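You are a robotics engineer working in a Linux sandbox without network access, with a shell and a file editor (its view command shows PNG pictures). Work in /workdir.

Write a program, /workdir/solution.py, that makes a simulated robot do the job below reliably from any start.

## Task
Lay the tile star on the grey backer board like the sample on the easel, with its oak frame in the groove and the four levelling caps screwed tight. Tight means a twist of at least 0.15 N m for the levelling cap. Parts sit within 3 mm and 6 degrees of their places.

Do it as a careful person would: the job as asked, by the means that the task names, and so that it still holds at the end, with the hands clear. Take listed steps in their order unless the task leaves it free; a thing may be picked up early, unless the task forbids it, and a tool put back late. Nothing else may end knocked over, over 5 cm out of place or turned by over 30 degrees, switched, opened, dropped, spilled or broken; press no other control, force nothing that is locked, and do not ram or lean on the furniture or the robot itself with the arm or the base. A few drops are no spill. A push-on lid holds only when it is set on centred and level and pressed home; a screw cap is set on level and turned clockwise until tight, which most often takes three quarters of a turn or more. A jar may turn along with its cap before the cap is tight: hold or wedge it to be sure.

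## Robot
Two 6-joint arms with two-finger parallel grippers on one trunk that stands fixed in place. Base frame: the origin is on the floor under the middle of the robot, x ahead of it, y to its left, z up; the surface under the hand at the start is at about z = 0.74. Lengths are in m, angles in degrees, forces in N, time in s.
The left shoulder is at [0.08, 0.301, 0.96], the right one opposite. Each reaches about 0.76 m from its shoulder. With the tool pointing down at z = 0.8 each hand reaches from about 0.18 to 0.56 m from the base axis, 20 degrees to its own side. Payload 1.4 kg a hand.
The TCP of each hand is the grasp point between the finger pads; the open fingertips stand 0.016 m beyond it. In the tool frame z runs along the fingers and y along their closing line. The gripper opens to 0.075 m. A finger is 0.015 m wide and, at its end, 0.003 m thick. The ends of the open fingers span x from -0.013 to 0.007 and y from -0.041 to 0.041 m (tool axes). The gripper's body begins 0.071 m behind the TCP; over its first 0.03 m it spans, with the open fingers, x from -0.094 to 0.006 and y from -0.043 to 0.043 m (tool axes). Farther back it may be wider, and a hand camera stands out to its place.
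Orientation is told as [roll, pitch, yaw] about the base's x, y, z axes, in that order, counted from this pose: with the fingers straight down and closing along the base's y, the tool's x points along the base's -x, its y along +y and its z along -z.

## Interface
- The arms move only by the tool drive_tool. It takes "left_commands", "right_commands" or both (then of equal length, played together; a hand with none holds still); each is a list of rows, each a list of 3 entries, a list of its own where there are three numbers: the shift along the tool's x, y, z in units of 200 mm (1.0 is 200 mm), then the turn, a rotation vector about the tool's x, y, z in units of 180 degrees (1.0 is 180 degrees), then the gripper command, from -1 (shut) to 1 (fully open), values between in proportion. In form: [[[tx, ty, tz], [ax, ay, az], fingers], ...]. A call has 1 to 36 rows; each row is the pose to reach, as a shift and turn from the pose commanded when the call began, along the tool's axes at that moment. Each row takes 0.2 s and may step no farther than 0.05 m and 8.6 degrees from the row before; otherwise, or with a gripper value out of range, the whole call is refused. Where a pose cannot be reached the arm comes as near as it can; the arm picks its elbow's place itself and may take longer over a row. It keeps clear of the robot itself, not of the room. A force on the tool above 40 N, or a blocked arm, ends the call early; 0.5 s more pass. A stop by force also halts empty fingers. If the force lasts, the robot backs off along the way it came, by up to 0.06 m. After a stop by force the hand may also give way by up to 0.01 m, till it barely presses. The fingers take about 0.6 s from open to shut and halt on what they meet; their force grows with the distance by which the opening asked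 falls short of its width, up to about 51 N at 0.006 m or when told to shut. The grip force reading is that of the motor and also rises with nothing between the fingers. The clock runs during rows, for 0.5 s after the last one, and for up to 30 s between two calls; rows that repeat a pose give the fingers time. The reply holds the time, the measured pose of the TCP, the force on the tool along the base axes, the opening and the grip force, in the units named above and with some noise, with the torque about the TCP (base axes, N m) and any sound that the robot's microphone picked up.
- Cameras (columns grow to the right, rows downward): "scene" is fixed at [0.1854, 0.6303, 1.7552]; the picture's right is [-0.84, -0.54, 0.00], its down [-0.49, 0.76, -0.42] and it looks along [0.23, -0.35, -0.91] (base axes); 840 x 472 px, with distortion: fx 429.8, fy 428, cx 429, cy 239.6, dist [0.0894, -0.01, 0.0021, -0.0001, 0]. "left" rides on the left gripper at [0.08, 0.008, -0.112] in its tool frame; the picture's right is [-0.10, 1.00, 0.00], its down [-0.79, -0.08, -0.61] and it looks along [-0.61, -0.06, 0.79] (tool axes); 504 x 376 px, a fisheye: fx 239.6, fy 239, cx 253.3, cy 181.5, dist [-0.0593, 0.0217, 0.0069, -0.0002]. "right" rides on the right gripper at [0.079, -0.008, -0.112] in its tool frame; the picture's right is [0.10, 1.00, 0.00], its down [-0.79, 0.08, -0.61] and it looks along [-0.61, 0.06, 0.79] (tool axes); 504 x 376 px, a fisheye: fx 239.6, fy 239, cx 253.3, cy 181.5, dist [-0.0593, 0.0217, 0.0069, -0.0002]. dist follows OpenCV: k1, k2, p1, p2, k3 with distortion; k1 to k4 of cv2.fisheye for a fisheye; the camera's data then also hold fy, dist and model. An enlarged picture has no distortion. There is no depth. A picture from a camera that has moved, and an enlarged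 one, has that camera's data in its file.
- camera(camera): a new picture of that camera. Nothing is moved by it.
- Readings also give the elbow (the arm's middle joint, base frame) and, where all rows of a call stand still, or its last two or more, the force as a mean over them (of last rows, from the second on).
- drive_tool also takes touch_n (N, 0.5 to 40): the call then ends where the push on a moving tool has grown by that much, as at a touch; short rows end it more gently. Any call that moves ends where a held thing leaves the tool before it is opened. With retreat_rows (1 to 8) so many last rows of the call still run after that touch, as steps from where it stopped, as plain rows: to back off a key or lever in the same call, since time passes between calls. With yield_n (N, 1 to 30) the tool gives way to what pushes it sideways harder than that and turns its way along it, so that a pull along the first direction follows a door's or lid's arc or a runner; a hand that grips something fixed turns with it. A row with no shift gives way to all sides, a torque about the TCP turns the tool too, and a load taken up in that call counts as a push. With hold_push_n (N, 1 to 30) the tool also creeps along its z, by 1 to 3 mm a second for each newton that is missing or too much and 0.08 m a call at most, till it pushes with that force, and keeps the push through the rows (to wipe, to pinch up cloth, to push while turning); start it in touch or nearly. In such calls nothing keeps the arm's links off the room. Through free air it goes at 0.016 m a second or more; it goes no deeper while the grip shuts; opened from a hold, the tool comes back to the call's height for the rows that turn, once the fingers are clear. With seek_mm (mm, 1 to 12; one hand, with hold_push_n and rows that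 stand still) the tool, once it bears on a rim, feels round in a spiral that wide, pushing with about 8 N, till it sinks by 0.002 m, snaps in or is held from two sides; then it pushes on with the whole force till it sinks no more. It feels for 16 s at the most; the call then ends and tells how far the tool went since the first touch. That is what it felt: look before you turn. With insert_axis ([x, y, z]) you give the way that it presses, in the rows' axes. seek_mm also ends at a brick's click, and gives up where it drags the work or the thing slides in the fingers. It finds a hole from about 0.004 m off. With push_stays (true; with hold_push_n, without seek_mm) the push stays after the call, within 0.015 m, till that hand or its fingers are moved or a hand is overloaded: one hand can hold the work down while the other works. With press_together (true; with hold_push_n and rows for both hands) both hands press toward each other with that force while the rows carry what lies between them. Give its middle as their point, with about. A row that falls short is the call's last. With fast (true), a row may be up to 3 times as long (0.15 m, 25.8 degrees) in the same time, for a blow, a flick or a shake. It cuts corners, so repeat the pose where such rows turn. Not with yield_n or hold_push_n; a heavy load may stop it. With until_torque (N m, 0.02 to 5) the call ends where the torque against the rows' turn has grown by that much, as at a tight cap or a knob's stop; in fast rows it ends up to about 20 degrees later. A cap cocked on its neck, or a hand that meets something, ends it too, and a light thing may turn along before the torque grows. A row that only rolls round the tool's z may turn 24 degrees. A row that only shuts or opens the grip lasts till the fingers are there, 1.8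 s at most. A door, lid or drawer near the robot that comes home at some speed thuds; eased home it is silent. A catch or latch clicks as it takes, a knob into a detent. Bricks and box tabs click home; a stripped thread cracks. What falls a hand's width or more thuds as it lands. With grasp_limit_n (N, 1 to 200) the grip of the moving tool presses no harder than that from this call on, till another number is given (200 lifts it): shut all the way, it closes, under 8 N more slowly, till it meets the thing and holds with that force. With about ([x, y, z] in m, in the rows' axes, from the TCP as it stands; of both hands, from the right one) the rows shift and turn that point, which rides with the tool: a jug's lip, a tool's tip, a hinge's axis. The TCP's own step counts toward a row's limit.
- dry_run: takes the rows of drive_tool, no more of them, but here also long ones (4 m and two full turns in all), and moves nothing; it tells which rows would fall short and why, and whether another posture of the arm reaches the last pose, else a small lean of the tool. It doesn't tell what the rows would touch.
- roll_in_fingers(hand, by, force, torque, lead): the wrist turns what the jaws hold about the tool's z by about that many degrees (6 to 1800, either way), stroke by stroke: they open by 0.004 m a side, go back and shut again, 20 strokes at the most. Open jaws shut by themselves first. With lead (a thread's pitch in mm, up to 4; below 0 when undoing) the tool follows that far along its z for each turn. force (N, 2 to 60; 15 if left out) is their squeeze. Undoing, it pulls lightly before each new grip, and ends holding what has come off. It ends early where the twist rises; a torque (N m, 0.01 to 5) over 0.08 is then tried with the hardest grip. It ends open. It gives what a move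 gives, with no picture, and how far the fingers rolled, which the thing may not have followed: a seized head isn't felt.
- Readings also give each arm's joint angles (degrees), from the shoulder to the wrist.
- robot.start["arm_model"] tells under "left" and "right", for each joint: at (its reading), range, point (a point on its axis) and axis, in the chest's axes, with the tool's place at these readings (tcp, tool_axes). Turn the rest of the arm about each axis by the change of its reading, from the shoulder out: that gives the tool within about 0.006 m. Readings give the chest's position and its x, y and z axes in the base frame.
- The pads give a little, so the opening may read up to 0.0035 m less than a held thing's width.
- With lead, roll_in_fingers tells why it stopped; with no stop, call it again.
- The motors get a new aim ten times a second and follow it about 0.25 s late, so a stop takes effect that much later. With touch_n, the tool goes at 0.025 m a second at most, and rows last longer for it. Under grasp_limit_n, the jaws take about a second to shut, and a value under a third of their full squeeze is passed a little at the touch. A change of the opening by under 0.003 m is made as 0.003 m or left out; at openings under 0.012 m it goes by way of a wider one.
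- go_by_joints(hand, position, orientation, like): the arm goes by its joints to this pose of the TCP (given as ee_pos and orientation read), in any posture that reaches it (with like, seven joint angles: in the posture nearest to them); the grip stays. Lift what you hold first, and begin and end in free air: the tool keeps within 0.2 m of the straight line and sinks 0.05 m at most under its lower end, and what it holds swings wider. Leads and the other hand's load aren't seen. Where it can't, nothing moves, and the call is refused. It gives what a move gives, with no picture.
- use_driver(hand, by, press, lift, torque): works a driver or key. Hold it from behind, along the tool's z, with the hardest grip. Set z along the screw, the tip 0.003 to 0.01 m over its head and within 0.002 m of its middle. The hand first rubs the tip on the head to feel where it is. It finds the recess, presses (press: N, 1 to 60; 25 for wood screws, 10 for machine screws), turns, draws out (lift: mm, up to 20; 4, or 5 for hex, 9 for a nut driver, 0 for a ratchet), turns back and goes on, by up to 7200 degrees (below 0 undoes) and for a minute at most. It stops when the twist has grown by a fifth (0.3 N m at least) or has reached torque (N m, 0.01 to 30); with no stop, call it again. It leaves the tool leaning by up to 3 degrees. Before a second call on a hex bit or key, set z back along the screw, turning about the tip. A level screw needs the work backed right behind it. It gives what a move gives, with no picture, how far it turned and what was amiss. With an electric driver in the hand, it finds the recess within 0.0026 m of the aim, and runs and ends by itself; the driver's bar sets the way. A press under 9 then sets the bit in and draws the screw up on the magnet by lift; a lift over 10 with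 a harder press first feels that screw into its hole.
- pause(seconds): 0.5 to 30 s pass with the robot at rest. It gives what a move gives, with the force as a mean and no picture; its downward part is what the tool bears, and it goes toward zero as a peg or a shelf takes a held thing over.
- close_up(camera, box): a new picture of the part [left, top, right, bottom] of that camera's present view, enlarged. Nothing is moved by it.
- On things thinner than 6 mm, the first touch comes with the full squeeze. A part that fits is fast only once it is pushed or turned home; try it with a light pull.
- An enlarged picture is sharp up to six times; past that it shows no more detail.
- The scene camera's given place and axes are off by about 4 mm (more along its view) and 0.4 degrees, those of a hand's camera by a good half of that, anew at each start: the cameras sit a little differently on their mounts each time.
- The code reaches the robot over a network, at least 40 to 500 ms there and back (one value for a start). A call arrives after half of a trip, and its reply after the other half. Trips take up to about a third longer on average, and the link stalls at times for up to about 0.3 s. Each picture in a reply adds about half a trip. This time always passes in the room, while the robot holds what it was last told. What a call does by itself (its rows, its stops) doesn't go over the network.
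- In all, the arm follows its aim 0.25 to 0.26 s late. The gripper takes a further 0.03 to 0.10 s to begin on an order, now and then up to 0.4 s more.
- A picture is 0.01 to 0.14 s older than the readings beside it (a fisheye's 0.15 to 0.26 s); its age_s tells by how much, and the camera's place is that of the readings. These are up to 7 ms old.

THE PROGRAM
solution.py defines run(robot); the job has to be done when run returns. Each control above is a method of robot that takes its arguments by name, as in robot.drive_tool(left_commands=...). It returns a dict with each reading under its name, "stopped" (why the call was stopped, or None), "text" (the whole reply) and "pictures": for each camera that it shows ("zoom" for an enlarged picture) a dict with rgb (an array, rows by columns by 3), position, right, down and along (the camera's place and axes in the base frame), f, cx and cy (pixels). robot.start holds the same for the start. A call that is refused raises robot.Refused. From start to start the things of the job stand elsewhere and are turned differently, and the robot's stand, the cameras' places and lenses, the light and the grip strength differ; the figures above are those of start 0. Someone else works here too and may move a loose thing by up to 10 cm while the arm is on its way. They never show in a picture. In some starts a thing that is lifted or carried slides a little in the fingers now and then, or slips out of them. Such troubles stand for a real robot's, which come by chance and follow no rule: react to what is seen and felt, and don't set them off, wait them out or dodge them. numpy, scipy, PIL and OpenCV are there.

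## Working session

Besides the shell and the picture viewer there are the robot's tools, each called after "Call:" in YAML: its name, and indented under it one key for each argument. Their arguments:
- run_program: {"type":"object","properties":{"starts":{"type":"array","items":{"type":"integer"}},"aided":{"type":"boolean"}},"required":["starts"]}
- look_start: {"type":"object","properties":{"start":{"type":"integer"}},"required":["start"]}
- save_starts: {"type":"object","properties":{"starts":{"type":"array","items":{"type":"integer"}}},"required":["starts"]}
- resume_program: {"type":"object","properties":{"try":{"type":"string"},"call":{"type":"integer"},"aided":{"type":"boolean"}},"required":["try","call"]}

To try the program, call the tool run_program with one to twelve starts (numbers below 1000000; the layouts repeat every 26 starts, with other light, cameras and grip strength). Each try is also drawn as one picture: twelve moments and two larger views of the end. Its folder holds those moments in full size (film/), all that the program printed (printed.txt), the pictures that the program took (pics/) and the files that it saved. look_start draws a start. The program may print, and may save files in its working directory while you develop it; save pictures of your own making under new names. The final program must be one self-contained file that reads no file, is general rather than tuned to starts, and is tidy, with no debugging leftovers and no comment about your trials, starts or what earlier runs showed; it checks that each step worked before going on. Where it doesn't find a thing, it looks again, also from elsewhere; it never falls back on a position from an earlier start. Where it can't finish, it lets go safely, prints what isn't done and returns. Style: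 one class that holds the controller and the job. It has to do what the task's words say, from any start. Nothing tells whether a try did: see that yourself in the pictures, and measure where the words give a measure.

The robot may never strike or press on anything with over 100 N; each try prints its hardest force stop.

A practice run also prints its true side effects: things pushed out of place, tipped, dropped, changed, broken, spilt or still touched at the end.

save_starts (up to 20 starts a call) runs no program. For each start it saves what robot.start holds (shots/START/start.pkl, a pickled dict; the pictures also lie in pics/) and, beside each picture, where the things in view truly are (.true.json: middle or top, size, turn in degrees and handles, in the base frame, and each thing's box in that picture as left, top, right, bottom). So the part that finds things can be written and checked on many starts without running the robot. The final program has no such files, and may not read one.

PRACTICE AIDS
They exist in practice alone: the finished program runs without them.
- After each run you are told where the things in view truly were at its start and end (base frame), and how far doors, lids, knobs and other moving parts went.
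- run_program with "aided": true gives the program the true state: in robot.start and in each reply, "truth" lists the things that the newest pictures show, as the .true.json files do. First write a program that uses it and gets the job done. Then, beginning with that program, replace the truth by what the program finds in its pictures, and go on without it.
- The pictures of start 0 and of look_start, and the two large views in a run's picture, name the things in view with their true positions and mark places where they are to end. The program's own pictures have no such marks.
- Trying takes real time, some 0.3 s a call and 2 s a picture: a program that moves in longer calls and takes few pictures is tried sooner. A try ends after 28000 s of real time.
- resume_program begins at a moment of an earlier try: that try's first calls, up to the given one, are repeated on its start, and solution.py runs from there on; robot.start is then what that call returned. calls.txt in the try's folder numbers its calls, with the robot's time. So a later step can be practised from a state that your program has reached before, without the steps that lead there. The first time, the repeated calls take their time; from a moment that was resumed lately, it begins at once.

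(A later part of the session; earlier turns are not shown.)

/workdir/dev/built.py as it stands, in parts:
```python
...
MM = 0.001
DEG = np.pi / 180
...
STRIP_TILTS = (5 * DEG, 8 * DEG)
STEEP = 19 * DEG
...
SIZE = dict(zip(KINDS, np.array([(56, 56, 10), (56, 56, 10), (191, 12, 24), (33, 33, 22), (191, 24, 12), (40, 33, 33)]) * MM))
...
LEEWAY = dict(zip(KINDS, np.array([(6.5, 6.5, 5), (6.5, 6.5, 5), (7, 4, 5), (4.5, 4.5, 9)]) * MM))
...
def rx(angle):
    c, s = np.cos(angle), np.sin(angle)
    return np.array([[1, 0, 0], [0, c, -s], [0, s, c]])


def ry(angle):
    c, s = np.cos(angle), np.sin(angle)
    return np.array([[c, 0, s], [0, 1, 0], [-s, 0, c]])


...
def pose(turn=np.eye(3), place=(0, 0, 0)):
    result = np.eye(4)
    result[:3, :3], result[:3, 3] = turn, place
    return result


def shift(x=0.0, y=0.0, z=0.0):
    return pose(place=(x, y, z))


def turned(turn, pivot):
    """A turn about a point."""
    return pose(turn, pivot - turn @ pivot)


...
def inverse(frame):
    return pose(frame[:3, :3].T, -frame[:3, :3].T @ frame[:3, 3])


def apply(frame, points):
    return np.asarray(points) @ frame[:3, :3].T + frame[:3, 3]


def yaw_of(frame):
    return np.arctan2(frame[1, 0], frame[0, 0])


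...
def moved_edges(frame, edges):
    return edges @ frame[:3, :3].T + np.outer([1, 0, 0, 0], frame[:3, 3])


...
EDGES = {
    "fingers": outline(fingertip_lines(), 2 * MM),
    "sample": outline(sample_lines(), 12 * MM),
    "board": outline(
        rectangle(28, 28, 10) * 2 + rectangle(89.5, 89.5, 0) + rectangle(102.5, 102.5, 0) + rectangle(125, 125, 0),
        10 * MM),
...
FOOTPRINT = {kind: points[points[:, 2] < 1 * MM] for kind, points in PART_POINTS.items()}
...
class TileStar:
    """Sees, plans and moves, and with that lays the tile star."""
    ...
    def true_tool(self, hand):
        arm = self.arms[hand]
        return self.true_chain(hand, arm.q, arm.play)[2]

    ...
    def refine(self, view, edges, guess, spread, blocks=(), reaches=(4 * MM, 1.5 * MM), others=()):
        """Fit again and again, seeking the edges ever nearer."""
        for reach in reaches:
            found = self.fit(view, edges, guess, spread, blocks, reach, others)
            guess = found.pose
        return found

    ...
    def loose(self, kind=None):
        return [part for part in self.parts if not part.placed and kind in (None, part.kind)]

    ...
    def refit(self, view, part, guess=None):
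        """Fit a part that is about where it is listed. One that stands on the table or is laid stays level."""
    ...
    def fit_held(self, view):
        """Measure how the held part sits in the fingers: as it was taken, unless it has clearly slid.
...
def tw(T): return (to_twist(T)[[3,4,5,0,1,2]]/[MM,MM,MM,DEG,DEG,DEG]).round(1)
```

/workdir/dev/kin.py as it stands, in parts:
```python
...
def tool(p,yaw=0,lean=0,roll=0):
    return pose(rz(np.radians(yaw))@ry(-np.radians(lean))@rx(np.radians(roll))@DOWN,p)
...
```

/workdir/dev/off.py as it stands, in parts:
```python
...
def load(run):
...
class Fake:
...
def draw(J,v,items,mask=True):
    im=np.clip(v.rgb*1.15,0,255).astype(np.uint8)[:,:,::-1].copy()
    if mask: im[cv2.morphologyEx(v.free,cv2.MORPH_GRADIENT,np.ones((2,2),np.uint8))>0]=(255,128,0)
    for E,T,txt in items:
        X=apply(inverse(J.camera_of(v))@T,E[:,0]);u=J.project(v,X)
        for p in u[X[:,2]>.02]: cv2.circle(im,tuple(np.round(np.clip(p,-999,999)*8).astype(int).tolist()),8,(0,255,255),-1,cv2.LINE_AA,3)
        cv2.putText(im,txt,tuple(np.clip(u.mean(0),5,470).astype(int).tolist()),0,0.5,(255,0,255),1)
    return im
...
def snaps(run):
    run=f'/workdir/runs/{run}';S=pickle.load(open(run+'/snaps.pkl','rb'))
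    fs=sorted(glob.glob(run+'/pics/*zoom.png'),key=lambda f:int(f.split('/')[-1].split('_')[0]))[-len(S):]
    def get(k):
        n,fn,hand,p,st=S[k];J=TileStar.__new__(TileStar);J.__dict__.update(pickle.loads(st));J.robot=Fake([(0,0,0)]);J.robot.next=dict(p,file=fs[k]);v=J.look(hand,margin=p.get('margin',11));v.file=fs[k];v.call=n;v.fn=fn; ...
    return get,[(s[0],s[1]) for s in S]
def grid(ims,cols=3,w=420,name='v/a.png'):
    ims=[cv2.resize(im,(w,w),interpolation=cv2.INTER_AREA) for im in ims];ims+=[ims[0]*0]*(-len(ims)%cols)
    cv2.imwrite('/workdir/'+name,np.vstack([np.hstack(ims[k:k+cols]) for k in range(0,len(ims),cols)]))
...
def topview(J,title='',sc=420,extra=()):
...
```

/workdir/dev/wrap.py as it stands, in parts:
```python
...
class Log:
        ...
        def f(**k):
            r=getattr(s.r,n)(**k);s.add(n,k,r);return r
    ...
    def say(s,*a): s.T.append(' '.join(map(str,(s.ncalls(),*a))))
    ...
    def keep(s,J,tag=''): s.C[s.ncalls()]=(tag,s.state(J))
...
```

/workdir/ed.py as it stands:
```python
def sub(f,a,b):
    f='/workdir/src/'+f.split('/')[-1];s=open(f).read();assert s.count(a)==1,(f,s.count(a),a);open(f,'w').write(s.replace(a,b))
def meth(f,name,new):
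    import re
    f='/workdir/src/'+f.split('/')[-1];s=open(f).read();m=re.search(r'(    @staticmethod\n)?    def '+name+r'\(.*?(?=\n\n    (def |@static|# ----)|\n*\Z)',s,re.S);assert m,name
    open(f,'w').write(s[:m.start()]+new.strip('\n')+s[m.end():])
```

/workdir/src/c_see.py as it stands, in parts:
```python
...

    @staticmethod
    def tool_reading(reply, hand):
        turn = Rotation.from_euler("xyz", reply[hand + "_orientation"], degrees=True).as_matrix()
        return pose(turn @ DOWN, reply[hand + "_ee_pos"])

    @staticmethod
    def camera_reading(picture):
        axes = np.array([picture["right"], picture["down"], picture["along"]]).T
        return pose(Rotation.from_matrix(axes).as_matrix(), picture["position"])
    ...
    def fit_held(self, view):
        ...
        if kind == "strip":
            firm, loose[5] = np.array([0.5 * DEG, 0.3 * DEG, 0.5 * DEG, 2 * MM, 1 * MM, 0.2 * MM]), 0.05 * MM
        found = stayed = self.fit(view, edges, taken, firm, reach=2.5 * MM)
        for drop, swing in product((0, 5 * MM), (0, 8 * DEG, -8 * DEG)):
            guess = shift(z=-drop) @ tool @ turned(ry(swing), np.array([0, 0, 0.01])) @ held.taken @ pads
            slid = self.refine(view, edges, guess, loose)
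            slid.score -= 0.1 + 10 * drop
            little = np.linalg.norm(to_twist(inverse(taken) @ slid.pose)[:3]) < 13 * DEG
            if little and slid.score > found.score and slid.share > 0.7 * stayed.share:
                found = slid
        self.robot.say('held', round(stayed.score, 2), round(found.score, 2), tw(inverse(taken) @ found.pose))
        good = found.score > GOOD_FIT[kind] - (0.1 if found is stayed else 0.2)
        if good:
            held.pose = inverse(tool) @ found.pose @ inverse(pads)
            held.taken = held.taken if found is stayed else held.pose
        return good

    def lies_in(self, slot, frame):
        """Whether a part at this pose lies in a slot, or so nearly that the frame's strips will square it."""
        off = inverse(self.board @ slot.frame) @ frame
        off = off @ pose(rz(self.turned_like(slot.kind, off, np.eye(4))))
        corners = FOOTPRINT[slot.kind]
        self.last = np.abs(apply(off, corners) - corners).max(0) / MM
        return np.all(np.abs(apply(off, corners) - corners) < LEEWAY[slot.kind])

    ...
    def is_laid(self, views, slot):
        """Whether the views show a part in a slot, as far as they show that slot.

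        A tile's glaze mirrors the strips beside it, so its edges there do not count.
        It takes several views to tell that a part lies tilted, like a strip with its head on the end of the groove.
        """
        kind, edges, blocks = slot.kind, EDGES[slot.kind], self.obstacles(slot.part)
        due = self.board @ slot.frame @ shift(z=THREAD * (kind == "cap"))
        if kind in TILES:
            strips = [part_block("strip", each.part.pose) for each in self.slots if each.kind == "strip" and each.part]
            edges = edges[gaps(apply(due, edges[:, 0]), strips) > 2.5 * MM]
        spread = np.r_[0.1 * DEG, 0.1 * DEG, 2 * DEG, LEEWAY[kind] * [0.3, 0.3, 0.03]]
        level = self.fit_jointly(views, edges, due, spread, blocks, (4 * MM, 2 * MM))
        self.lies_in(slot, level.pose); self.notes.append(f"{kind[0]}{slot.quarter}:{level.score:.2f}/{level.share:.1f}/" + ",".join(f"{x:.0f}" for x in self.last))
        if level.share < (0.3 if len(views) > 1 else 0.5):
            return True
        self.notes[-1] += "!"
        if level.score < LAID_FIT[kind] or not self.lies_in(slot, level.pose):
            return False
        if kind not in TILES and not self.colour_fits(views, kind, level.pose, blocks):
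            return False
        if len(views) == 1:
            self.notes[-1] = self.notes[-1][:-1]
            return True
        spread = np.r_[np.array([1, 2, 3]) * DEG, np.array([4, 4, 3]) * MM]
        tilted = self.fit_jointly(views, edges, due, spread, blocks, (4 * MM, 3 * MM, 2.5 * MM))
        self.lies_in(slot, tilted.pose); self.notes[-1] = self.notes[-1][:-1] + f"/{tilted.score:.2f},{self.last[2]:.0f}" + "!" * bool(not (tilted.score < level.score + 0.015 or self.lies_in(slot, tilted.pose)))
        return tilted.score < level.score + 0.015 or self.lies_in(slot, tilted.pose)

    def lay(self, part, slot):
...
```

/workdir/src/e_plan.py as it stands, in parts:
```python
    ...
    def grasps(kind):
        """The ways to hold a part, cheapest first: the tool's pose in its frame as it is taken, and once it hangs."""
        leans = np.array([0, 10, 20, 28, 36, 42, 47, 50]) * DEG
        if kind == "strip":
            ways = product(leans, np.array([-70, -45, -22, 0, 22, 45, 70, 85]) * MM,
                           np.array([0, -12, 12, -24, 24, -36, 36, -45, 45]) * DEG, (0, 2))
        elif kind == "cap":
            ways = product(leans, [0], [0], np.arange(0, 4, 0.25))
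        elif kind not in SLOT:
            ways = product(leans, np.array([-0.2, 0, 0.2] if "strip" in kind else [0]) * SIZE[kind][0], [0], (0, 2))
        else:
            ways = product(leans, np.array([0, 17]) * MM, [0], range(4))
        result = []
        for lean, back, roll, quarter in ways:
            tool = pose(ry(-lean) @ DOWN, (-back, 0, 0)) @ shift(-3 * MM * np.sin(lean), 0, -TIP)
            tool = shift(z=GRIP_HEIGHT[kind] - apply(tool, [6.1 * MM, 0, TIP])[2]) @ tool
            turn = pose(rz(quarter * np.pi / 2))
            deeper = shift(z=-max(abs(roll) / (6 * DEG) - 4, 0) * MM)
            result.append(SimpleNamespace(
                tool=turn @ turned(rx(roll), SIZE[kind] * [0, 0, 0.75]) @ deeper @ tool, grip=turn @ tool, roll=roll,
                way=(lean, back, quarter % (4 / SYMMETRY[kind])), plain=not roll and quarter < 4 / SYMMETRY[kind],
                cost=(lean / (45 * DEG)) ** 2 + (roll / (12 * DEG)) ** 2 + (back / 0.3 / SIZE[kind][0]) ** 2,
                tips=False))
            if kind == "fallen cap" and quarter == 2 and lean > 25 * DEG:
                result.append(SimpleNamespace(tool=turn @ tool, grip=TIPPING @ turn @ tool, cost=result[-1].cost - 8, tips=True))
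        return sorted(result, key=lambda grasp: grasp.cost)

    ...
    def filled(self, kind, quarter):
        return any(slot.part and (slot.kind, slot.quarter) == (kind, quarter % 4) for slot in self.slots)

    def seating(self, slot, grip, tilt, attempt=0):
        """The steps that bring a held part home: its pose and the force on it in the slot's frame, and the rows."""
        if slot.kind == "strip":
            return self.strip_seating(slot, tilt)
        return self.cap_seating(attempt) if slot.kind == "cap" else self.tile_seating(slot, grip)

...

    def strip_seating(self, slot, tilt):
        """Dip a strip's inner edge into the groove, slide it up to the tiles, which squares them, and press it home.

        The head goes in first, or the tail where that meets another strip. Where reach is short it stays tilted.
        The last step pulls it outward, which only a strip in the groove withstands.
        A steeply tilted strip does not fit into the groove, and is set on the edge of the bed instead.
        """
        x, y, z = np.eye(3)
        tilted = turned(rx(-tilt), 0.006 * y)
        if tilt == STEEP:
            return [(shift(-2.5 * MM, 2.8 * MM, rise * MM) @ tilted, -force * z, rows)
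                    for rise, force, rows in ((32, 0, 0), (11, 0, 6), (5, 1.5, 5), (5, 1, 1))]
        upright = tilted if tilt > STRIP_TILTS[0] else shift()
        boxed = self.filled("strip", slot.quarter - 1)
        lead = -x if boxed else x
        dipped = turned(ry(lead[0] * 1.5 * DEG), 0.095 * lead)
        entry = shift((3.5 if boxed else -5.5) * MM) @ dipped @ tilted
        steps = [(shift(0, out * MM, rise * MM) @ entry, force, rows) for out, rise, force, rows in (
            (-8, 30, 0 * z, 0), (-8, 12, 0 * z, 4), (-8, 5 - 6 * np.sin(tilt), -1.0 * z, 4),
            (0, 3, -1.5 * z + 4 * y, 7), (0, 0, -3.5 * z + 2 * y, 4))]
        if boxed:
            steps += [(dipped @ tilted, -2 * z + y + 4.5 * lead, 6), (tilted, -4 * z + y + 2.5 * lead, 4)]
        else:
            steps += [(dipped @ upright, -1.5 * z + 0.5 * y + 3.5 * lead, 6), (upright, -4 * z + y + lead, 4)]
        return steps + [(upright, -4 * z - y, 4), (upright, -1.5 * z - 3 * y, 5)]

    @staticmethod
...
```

Call:
resume_program:
  try: "048_start11"
  call: 253
  aided: true

```text
start 11: the program ran to its end; ended at 704 s after 50 calls; force stops 0; side effects: none; picture: runs/049_start11/film.png
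truly, at the start (base frame, m): blue and white tile middle [0.396, 0.045, 0.745], turned 141.0 degrees; green and white tile middle [0.403, -0.113, 0.745], turned -86.0 degrees; oak frame strip middle [0.593, 0.279, 0.752], turned -80.0 degrees; blue and white tile middle [0.392, 0.278, 0.745], turned -107.0 degrees; green and white tile middle [0.424, -0.422, 0.745], turned 167.0 degrees; oak frame strip middle [0.529, -0.313, 0.752], turned -84.0 degrees; blue and white tile middle [0.637, 0.453, 0.745], turned -26.0 degrees; green and white tile middle [0.64, -0.202, 0.745], turned -107.0 degrees; oak frame strip middle [0.765, 0.184, 0.752], turned 6.0 degrees; blue and white tile middle [0.469, 0.364, 0.745], turned 94.0 degrees; green and white tile middle [0.727, -0.247, 0.745], turned 21.0 degrees; oak frame strip middle [0.636, -0.369, 0.752], turned 106.0 degrees; levelling cap middle [0.446, 0.132, 0.751], turned 97.0 degrees; levelling cap middle [0.425, -0.245, 0.751], turned 175.0 degrees; levelling cap middle [0.499, 0.233, 0.751], turned -127.0 degrees; levelling cap middle [0.38, -0.301, 0.751], turned -73.0 degrees
truly, at the end (base frame, m): blue and white tile middle [0.565, -0.101, 0.761], turned 180.0 degrees; green and white tile middle [0.626, -0.101, 0.761], turned -90.0 degrees; oak frame strip middle [0.593, 0.279, 0.752], turned -80.0 degrees; blue and white tile middle [0.502, -0.041, 0.761], turned 91.0 degrees; green and white tile middle [0.504, -0.101, 0.761], turned 180.0 degrees; oak frame strip middle [0.661, -0.033, 0.763], turned 90.0 degrees; blue and white tile middle [0.627, -0.04, 0.761], turned -90.0 degrees; green and white tile middle [0.504, 0.024, 0.761], turned 90.0 degrees; oak frame strip middle [0.765, 0.184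, 0.752], turned 6.0 degrees; blue and white tile middle [0.565, 0.024, 0.761], turned 0.0 degrees; green and white tile middle [0.626, 0.024, 0.761], turned 1.0 degrees; oak frame strip middle [0.572, -0.136, 0.763], turned -180.0 degrees; levelling cap middle [0.446, 0.132, 0.751], turned 97.0 degrees; levelling cap middle [0.425, -0.245, 0.751], turned 175.0 degrees; levelling cap middle [0.499, 0.233, 0.751], turned -127.0 degrees; levelling cap middle [0.38, -0.301, 0.751], turned -73.0 degrees
263 pre [-6.7 -7.3 31.2 -4.7  1.5  0.1] [[96.0, 0.0, 0.0, 90.0], [11.0, -103.0, 31.0, -180.0]]
265 0 [-6.1 -9.6 13.  -4.7  1.8 -0. ] [[96.0, 0.0, 0.0, 90.0], [11.0, -105.0, 13.0, 180.0]]
267 1 [-6.5 -8.7  6.1 -4.6  1.5 -0.1] [[96.0, 0.0, 0.0, 90.0], [11.0, -104.0, 7.0, 180.0]]
269 2 [-7.   3.8  5.3 -3.7  1.6 -0.3] [[96.0, 7.0, 0.0, 90.0], [11.0, -95.0, 6.0, 180.0]]
271 3 [-7.1  3.4  4.5 -3.8  1.6 -0.2] [[96.0, 7.0, 0.0, 90.0], [11.0, -95.0, 5.0, 180.0]]
273 4 [ 8.9  0.1  8.3  0.9 -0.4 -0.7] [[96.0, 7.0, 0.0, 90.0], [26.0, -97.0, 9.0, 179.0]]
275 5 [ 7.4  2.2  2.9  1.  -1.6 -0.1] [[96.0, 7.0, 0.0, 90.0], [25.0, -95.0, 5.0, 180.0]]
277 6 [ 7.2  0.8  2.5  0.7 -1.7 -0.2] [[96.0, 7.0, 0.0, 90.0], [25.0, -95.0, 5.0, 180.0]]
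279 7 [ 7.1 -5.   2.7 -0.9 -1.7 -0.7] [[96.0, 7.0, 0.0, 90.0], [24.0, -101.0, 5.0, 180.0]]
283 pre [-6.7 -7.  30.3 -4.9  1.9  0. ] [[96.0, 7.0, 0.0, 90.0], [7.0, -102.0, 30.0, 180.0]]
285 0 [-7.5 -6.9 13.6 -4.6  1.8  0.1] [[96.0, 7.0, 0.0, 90.0], [7.0, -102.0, 13.0, 180.0]]
287 1 [-7.2 -9.   6.7 -4.7  1.8  0.1] [[96.0, 7.0, 0.0, 90.0], [7.0, -105.0, 7.0, 180.0]]
289 2 [-8.6  3.2  3.4 -3.6  2.2  0.3] [[96.0, 7.0, 0.0, 90.0], [6.0, -95.0, 3.0, 180.0]]
291 3 [-8.5  1.8  0.6 -4.2  1.8  0.1] [[96.0, 7.0, 0.0, 90.0], [6.0, -95.0, 1.0, 180.0]]
293 4 [-6.8  0.2  1.1 -0.1  3.  -0.1] [[96.0, 7.0, 0.0, 90.0], [7.0, -96.0, 0.0, 180.0]]
295 5 [-7.   0.2 -0.7 -0.4  1.9  0. ] [[96.0, 7.0, 0.0, 90.0], [7.0, -96.0, 0.0, 180.0]]
297 6 [-7.3 -0.7 -1.7 -0.4  1.3  0.1] [[96.0, 7.0, 0.0, 90.0], [7.0, -96.0, 0.0, 180.0]]
299 7 [-7.  -1.5 -0.7 -0.4  1.3  0. ] [[96.0, 7.0, 0.0, 90.0], [7.0, -96.0, 0.0, -180.0]]
```

```bash
cd /workdir && cat > t70.py <<'P'
from dev.off import *
ims=[]
for a in sys.argv[1:]:
    run,c=a.split(':');get,idx=snaps(run);k=min(range(len(idx)),key=lambda k:abs(idx[k][0]-int(c)));J,v=get(k);J.robot.say=lambda *a:print(*a)
    h=J.arms[v.hand].held
    if h: J.fit_held(v);T=J.true_tool(v.hand)@h.pose;print('grip',tw(inverse(h.pose)))
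    else:
        p=min(J.loose('strip'),key=lambda p:np.linalg.norm(p.pose[:3,3]-J.true_tool(v.hand)[:3,3]));f=J.refit(v,p);T=f.pose;print(p.pose[:3,3],T[:3,3],yaw_of(T)/DEG,f.score,'board',J.board[:3,3],'tool',tw(inverse(T)@J.true_tool(v.hand)))
    im=draw(J,v,[(EDGES['strip'],T,'')],mask=False);ims.append(im)
grid(ims,cols=3,w=500)
P
python3 t70.py 048_start11:255 048_start11:261 046_start11:219 046_start11:225 046_start11:230
```

```text
[ 0.6419 -0.3676  0.74  ] [ 0.645  -0.3693  0.7368] 105.6023497624373 0.7025823658549123 board [ 0.5712 -0.0386  0.7565] tool [ 47.6  -4.1  67.1 157.6  -5.7 -60.3]
held 0.55 0.55 [-1.7  1.4  0.2 -0.   1.   0.9]
grip [ 15.8  -1.3  30.8   1.1 136.8  -0.4]
[ 0.6418 -0.3677  0.74  ] [ 0.645  -0.3682  0.7369] 105.52480354184124 0.7575748951977939 board [ 0.5712 -0.0387  0.7565] tool [ 27.9   6.7  70.4 163.5  -3.6 -40.8]
held 0.77 0.77 [1.  0.6 0.1 0.4 0.3 0.7]
grip [-28.6  -0.5  34.5   0.7 151.6  -0.8]
held 0.8 0.8 [ 0.6  1.1  0.  -0.8 -0.   0.6]
grip [-28.1  -1.2  34.6   1.1 151.9   0.8]
```

View /workdir/v/a.png

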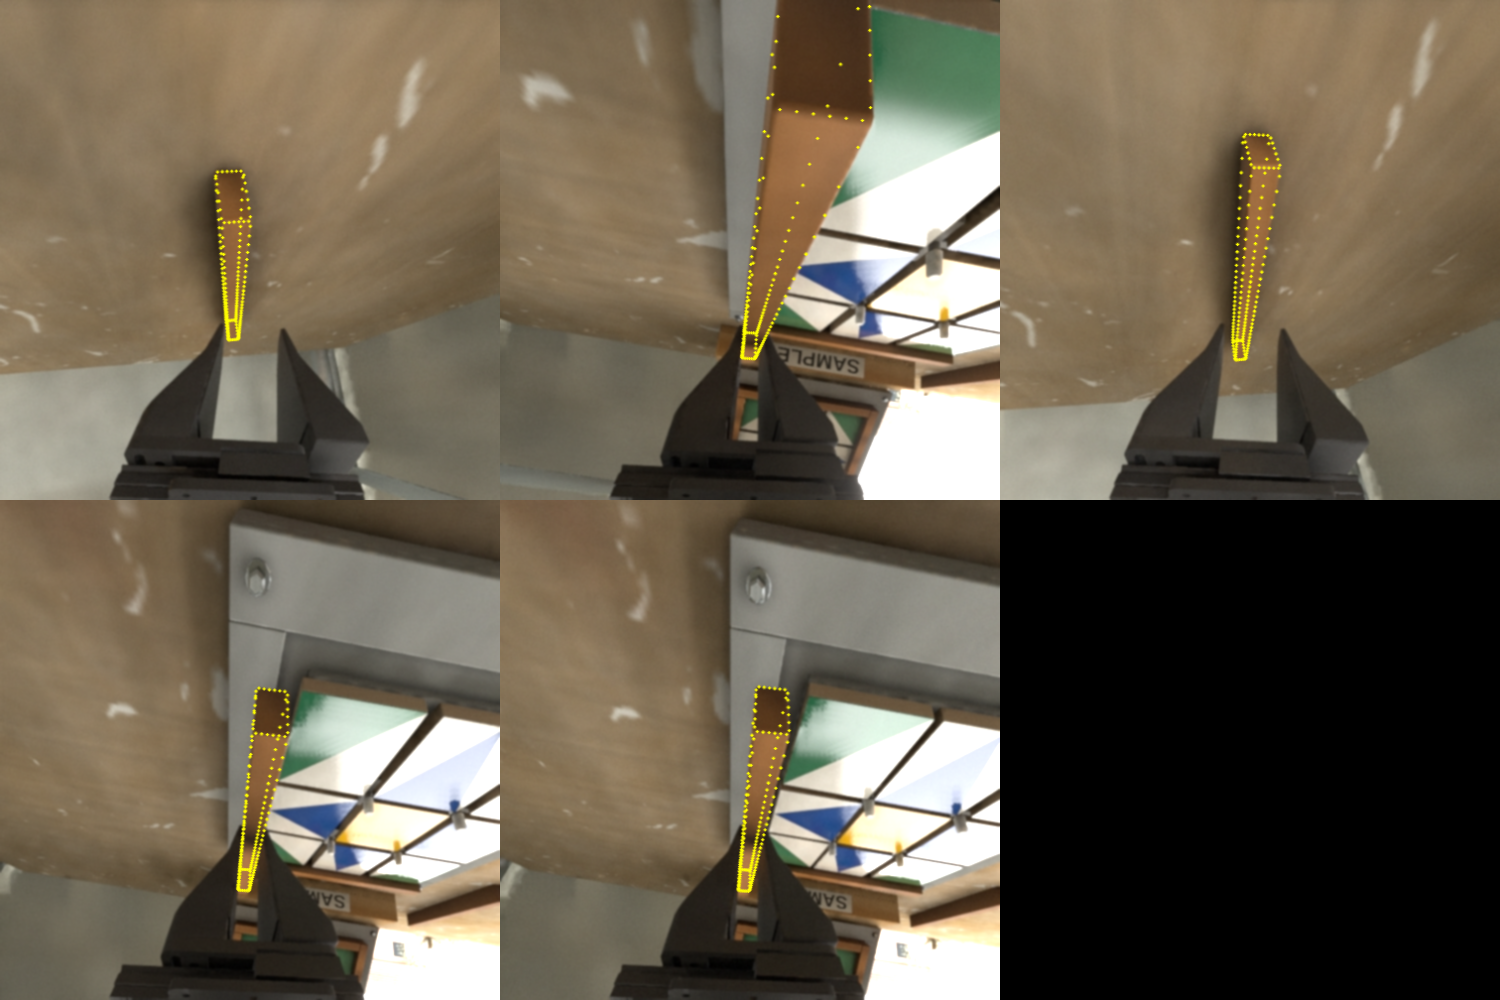

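```bash
cd /workdir && cat > t71.py <<'P'
from dev.off import *
ims=[]
for a in sys.argv[1:]:
    run,c=a.split(':');get,idx=snaps(run);k=min(range(len(idx)),key=lambda k:abs(idx[k][0]-int(c)));J,v=get(k);J.robot.say=lambda *a:print(*a)
    h=J.arms[v.hand].held;items=[(EDGES[p.kind],p.pose,'') for p in J.parts if p.placed]
    if h: items.append((EDGES['strip'],J.true_tool(v.hand)@h.pose,''))
    ims.append(draw(J,v,items,mask=False))
grid(ims,cols=2,w=700)
P
python3 t71.py 048_start11:261 048_start11:268; grep -E "held|board|seen|down|miss" runs/049_start11/say.txt
```

```text
255 seen 0.61 1.0 [ 4.7 -1.9  1.1  0.   0.   0.2]
257 down [-1.8  0.3 -1.3]
261 held 0.64 0.71 [-5.7 -0.1 -0.6 -0.1 -0.5  0.3]
261 board 0.85 0.2 [-0.8  0.2 -0.8  0.3  0.1 -0. ]
279 miss [ 7.9 -5.2  4.1 -1.2 -1.8 -0.6]
281 held 0.67 0.72 [ 3.9 -0.3 -0.   0.4  2.2  0.2]
281 board 0.86 0.19 [-0.4  0.6 -0.3  0.4  0.1  0. ]
299 miss [-6.6 -2.1  0.2 -0.7  1.2  0. ]
303 board 0.87 0.21 [-0.8  1.  -1.1  0.3  0.  -0. ]
```

View /workdir/v/a.png

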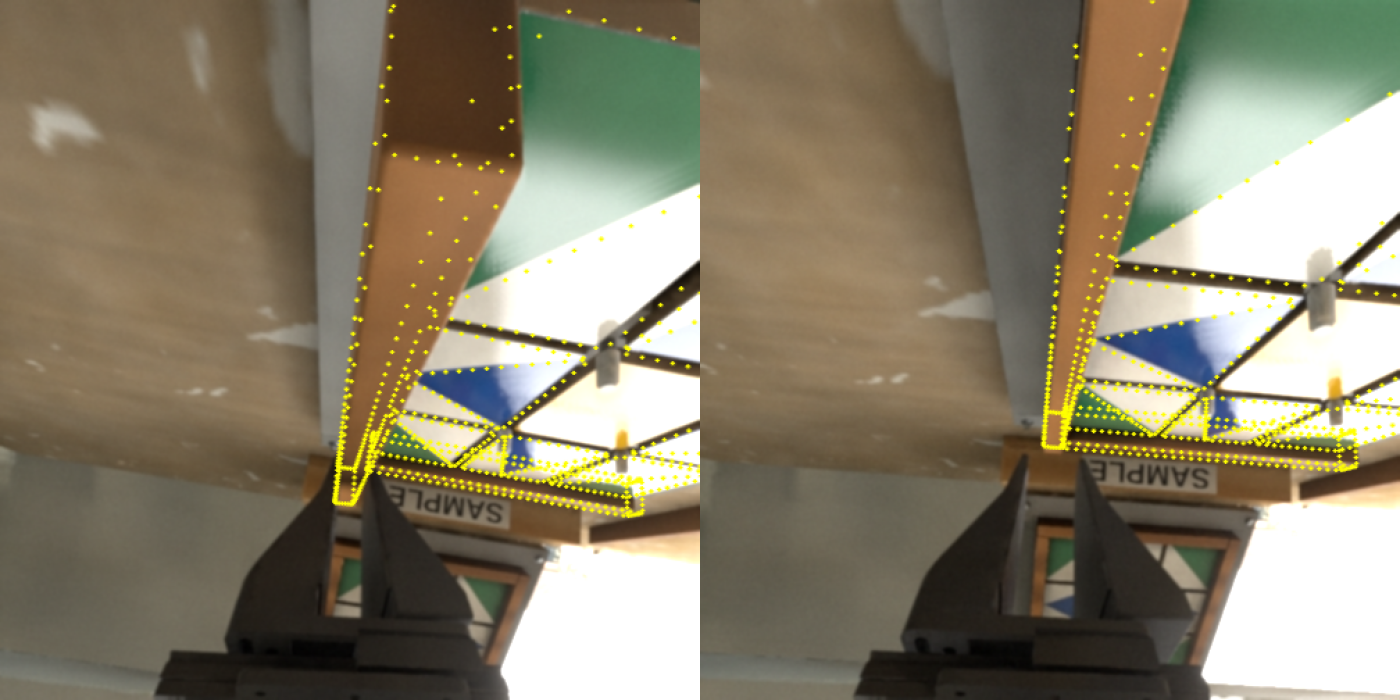

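```bash
cd /workdir && cat > t72.py <<'P'
from dev.off import *
import re
for f in sorted(glob.glob('runs/04[689]*/say.txt')):
    run=f.split('/')[1];get,idx=snaps(run);L=[re.sub(r'\s+',' ',l.strip()).replace('[ ','[') for l in open(f)];out=[]
    for i,l in enumerate(L):
        w=l.split()
        if w[1]=='SEAT' and w[2]=='strip' and w[6]!='19' and i+3<len(L) and ' held ' in L[i+1]:
            c=int(L[i+1].split()[0]);k=[j for j,x in enumerate(idx) if x[0]==c][0];J,v=get(k);J.robot.say=lambda *a:None
            h=J.arms[v.hand].held;tool=J.true_tool(v.hand);pads=shift(*apply(inverse(h.taken),[0,0,.01]));E=moved_edges(inverse(pads),EDGES['strip']);T=tool@h.taken@pads
            F=[J.refine(v,E,T@shift(x*MM),np.r_[1*DEG,1*DEG,1*DEG,3*MM,1*MM,.3*MM],reaches=(3*MM,1.5*MM,1.5*MM)) for x in(-8,-4,0,4,8)]
            b=max(F,key=lambda f:f.score);m=next((x for x in L[i+1:i+5] if ' miss ' in x),'[0').split('[')[1].split()[0]
            hw=L[i+1].split();out.append(f"{w[3]}:{hw[2][1:]}/{hw[3][1:]}{hw[4]}>{b.score:.2f}[{tw(inverse(T)@b.pose)[0]} m{m}")
    print(run[2:3]+run[9:],*out)
P
export OMP_NUM_THREADS=1; python3 t72.py
```

```text
611 3:.77/.77[1.>0.78[0.6 m-9.2 2:.76/.76[1.9>0.76[1.8 m2.8 3:.55/.58[4.9>0.87[-13.8 m10.4 3:.66/.66[2.>0.86[-9.9 m0.9 3:.52/.7[-3.9>0.87[-14.3 m2.6 3:.47/.55[-2.6>0.72[6.6 m-0.9 3:.47/.49[-4.>0.81[-16.0 m1.6 1:.87/.87[-0.7>0.91[-0.7 m-0.5
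615 0:.9/.9[2.2>0.95[1.4 m-0.4 3:.86/.86[-1.2>0.87[-1.3 m-0.2 2:.83/.83[0.7>0.84[0.5 m0. 1:.87/.87[0.2>0.89[0.4 m0.2
616 3:.81/.81[0.2>0.84[0.6 m-0.2 2:.81/.81[-1.7>0.85[-1.6 m-0.1 1:.76/.76[0.4>0.81[0.0 m0.1
617 3:.69/.69[0.1>0.72[-0.6 m1.2 2:.82/.82[-0.8>0.82[-0.4 m-1.6 1:.87/.87[0.2>0.88[0.1 m-1.3
618 0:.64/.64[-0.3>0.69[0.4 m0.6 3:.84/.84[-0.2>0.85[-0.3 m0.9 2:.52/.52[0.7>0.55[0.7 m2.7 1:.83/.83[-3.7>0.85[-3.5 m1.8
67 3:.91/.91[1.>0.91[0.8 m-0.8 2:.79/.79[-2.7>0.78[-2.7 m-1.4 1:.91/.91[0.1>0.91[0.1 m-1.
811 3:.55/.55[-1.7>0.67[-2.2 m4.3 3:.71/.71[-0.5>0.85[-1.5 m0.4 2:.71/.71[-1.8>0.88[-5.4 m3.1 1:.89/.89[-0.3>0.91[-0.3 m-0.5
816 0:.77/.77[-1.7>0.75[-2.0 m0.9 3:.61/.61[0.6>0.85[-9.7 m-4. 2:.87/.87[-0.8>0.89[-1.3 m0.5 1:.79/.79[-0.2>0.81[-0.3 m-0.4
822 0:.57/.6[0.1>0.69[0.3 m-1.2 3:.83/.83[-0.3>0.85[-0.4 m0.6 2:.66/.66[0.6>0.60[0.6 m0.9 1:.89/.89[1.1>0.91[1.5 m0.5
85
911 3:.64/.71[-5.7>0.35[9.2 m0
```

```bash
cd /workdir && cat > /tmp/p1.py <<'P'
from ed import *
meth('src/e_plan.py','strip_seating','''    def strip_seating(self, slot, tilt):
        """Dip a strip's inner edge into the groove, slide it up to the tiles, which squares them, and press it home.

        It is then drawn toward its tail, so that its head drops in. Unless the tail meets another strip there,
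        the head is pushed up to the end of the groove. The last steps pull it outward, which only a strip in the
        groove withstands. Where reach is short it stays tilted; a steeply tilted one is set on the edge of the bed.
        """
        x, y, z = np.eye(3)
        tilted = turned(rx(-tilt), 0.006 * y)
        if tilt == STEEP:
            return [(shift(-2.5 * MM, 2.8 * MM, rise * MM) @ tilted, -force * z, rows)
                    for rise, force, rows in ((32, 0, 0), (11, 0, 6), (5, 1.5, 5), (5, 1, 1))]
        upright = tilted if tilt > STRIP_TILTS[0] else shift()
        head_low, tail_low = (turned(ry(end * 1.5 * DEG), end * 0.095 * x) for end in (1, -1))
        boxed = self.filled("strip", slot.quarter - 1)
        entry = shift(6 * MM) @ tail_low @ tilted if boxed else tilted
        steps = [(shift(0, out * MM, rise * MM) @ entry, force, rows) for out, rise, force, rows in (
            (-8, 30, 0 * z, 0), (-8, 12, 0 * z, 4), (-8, 5 - 6 * np.sin(tilt), -1.0 * z, 4),
            (0, 3, -1.5 * z + 4 * y, 7), (0, 0, -3.5 * z + 2 * y, 3))]
        if boxed:
            steps += [(tail_low @ tilted, -2 * z + y - 4.5 * x, 7), (tilted, -4 * z + y - 2.5 * x, 4)]
        else:
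            steps += [(shift(-7 * MM) @ head_low @ upright, -2.5 * z + 0.8 * y - 2.5 * x, 7),
                      (head_low @ upright, -2 * z + 0.5 * y + 4 * x, 8), (upright, -4 * z + y + 1.5 * x, 4)]
        return steps + [(upright, -4 * z - y, 4), (upright, -1.5 * z - 3 * y, 4)]
''')
meth('src/g_hold.py','is_home','''    @staticmethod
    def is_home(kind, miss):
        """Whether a part that misses its last step by this much has gone home."""
        gone = apply(miss, FOOTPRINT[kind]) - FOOTPRINT[kind]
        if kind == "strip":
            return abs(gone[:, 1].mean()) < 5.5 * MM and np.all(np.abs(gone) < np.array([11, 8, 6]) * MM)
        return gone[:, 2].max() < 2.8 * MM and np.abs(miss[:2, 3]).max() < 6 * MM
''')
sub('src/c_see.py','''slid.share > 0.7 * stayed.share''','''slid.share > (0.92 if kind == "strip" else 0.7) * stayed.share''')
sub('src/c_see.py','''        self.lies_in(slot, tilted.pose); self.notes[-1] = self.notes[-1][:-1] + f"/{tilted.score:.2f},{self.last[2]:.0f}" + "!" * bool(not (tilted.score < level.score + 0.015 or self.lies_in(slot, tilted.pose)))
        return tilted.score < level.score + 0.015 or self.lies_in(slot, tilted.pose)
''','''        rise = apply(inverse(due) @ tilted.pose, FOOTPRINT[kind])[:, 2].max()
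        self.notes[-1] = self.notes[-1][:-1] + f"/{tilted.score:.2f},{rise / MM:.0f}" + "!" * bool(not (tilted.score < level.score + 0.025 or rise < LEEWAY[kind][2]))
        return tilted.score < level.score + 0.025 or rise < LEEWAY[kind][2]
''')
sub('src/e_plan.py','''                cost=(lean / (45 * DEG)) ** 2 + (roll / (12 * DEG)) ** 2 + (back / 0.3 / SIZE[kind][0]) ** 2,
''','''                cost=(lean / (45 * DEG)) ** 2 + (roll / (12 * DEG)) ** 2 + (back / 0.3 / SIZE[kind][0]) ** 2
                + (kind == "strip") * np.sin(lean) * max(0.02 - back, 0) / 0.015,
''')
P
PYTHONPATH=. python3 /tmp/p1.py; grep -c staticmethod src/g_hold.py; grep -n -B2 "def is_home" src/g_hold.py
cat > t73.py <<'P'
from dev.off import *
run,call=sys.argv[1],int(sys.argv[2])
K=pickle.load(open(f'runs/{run}/keep.pkl','rb'));print(sorted(K)[-8:]);J=TileStar.__new__(TileStar);J.__dict__.update(pickle.loads(K[call][1]));J.robot=Fake([(0,0,0)])
cv2.imwrite('v/a.png',topview(J,sc=700))
P
python3 t73.py 048_start5 189
```

```text
1
237-
238-    @staticmethod
239:    def is_home(kind, miss):
[116, 123, 135, 149, 162, 176, 189, 201]
```

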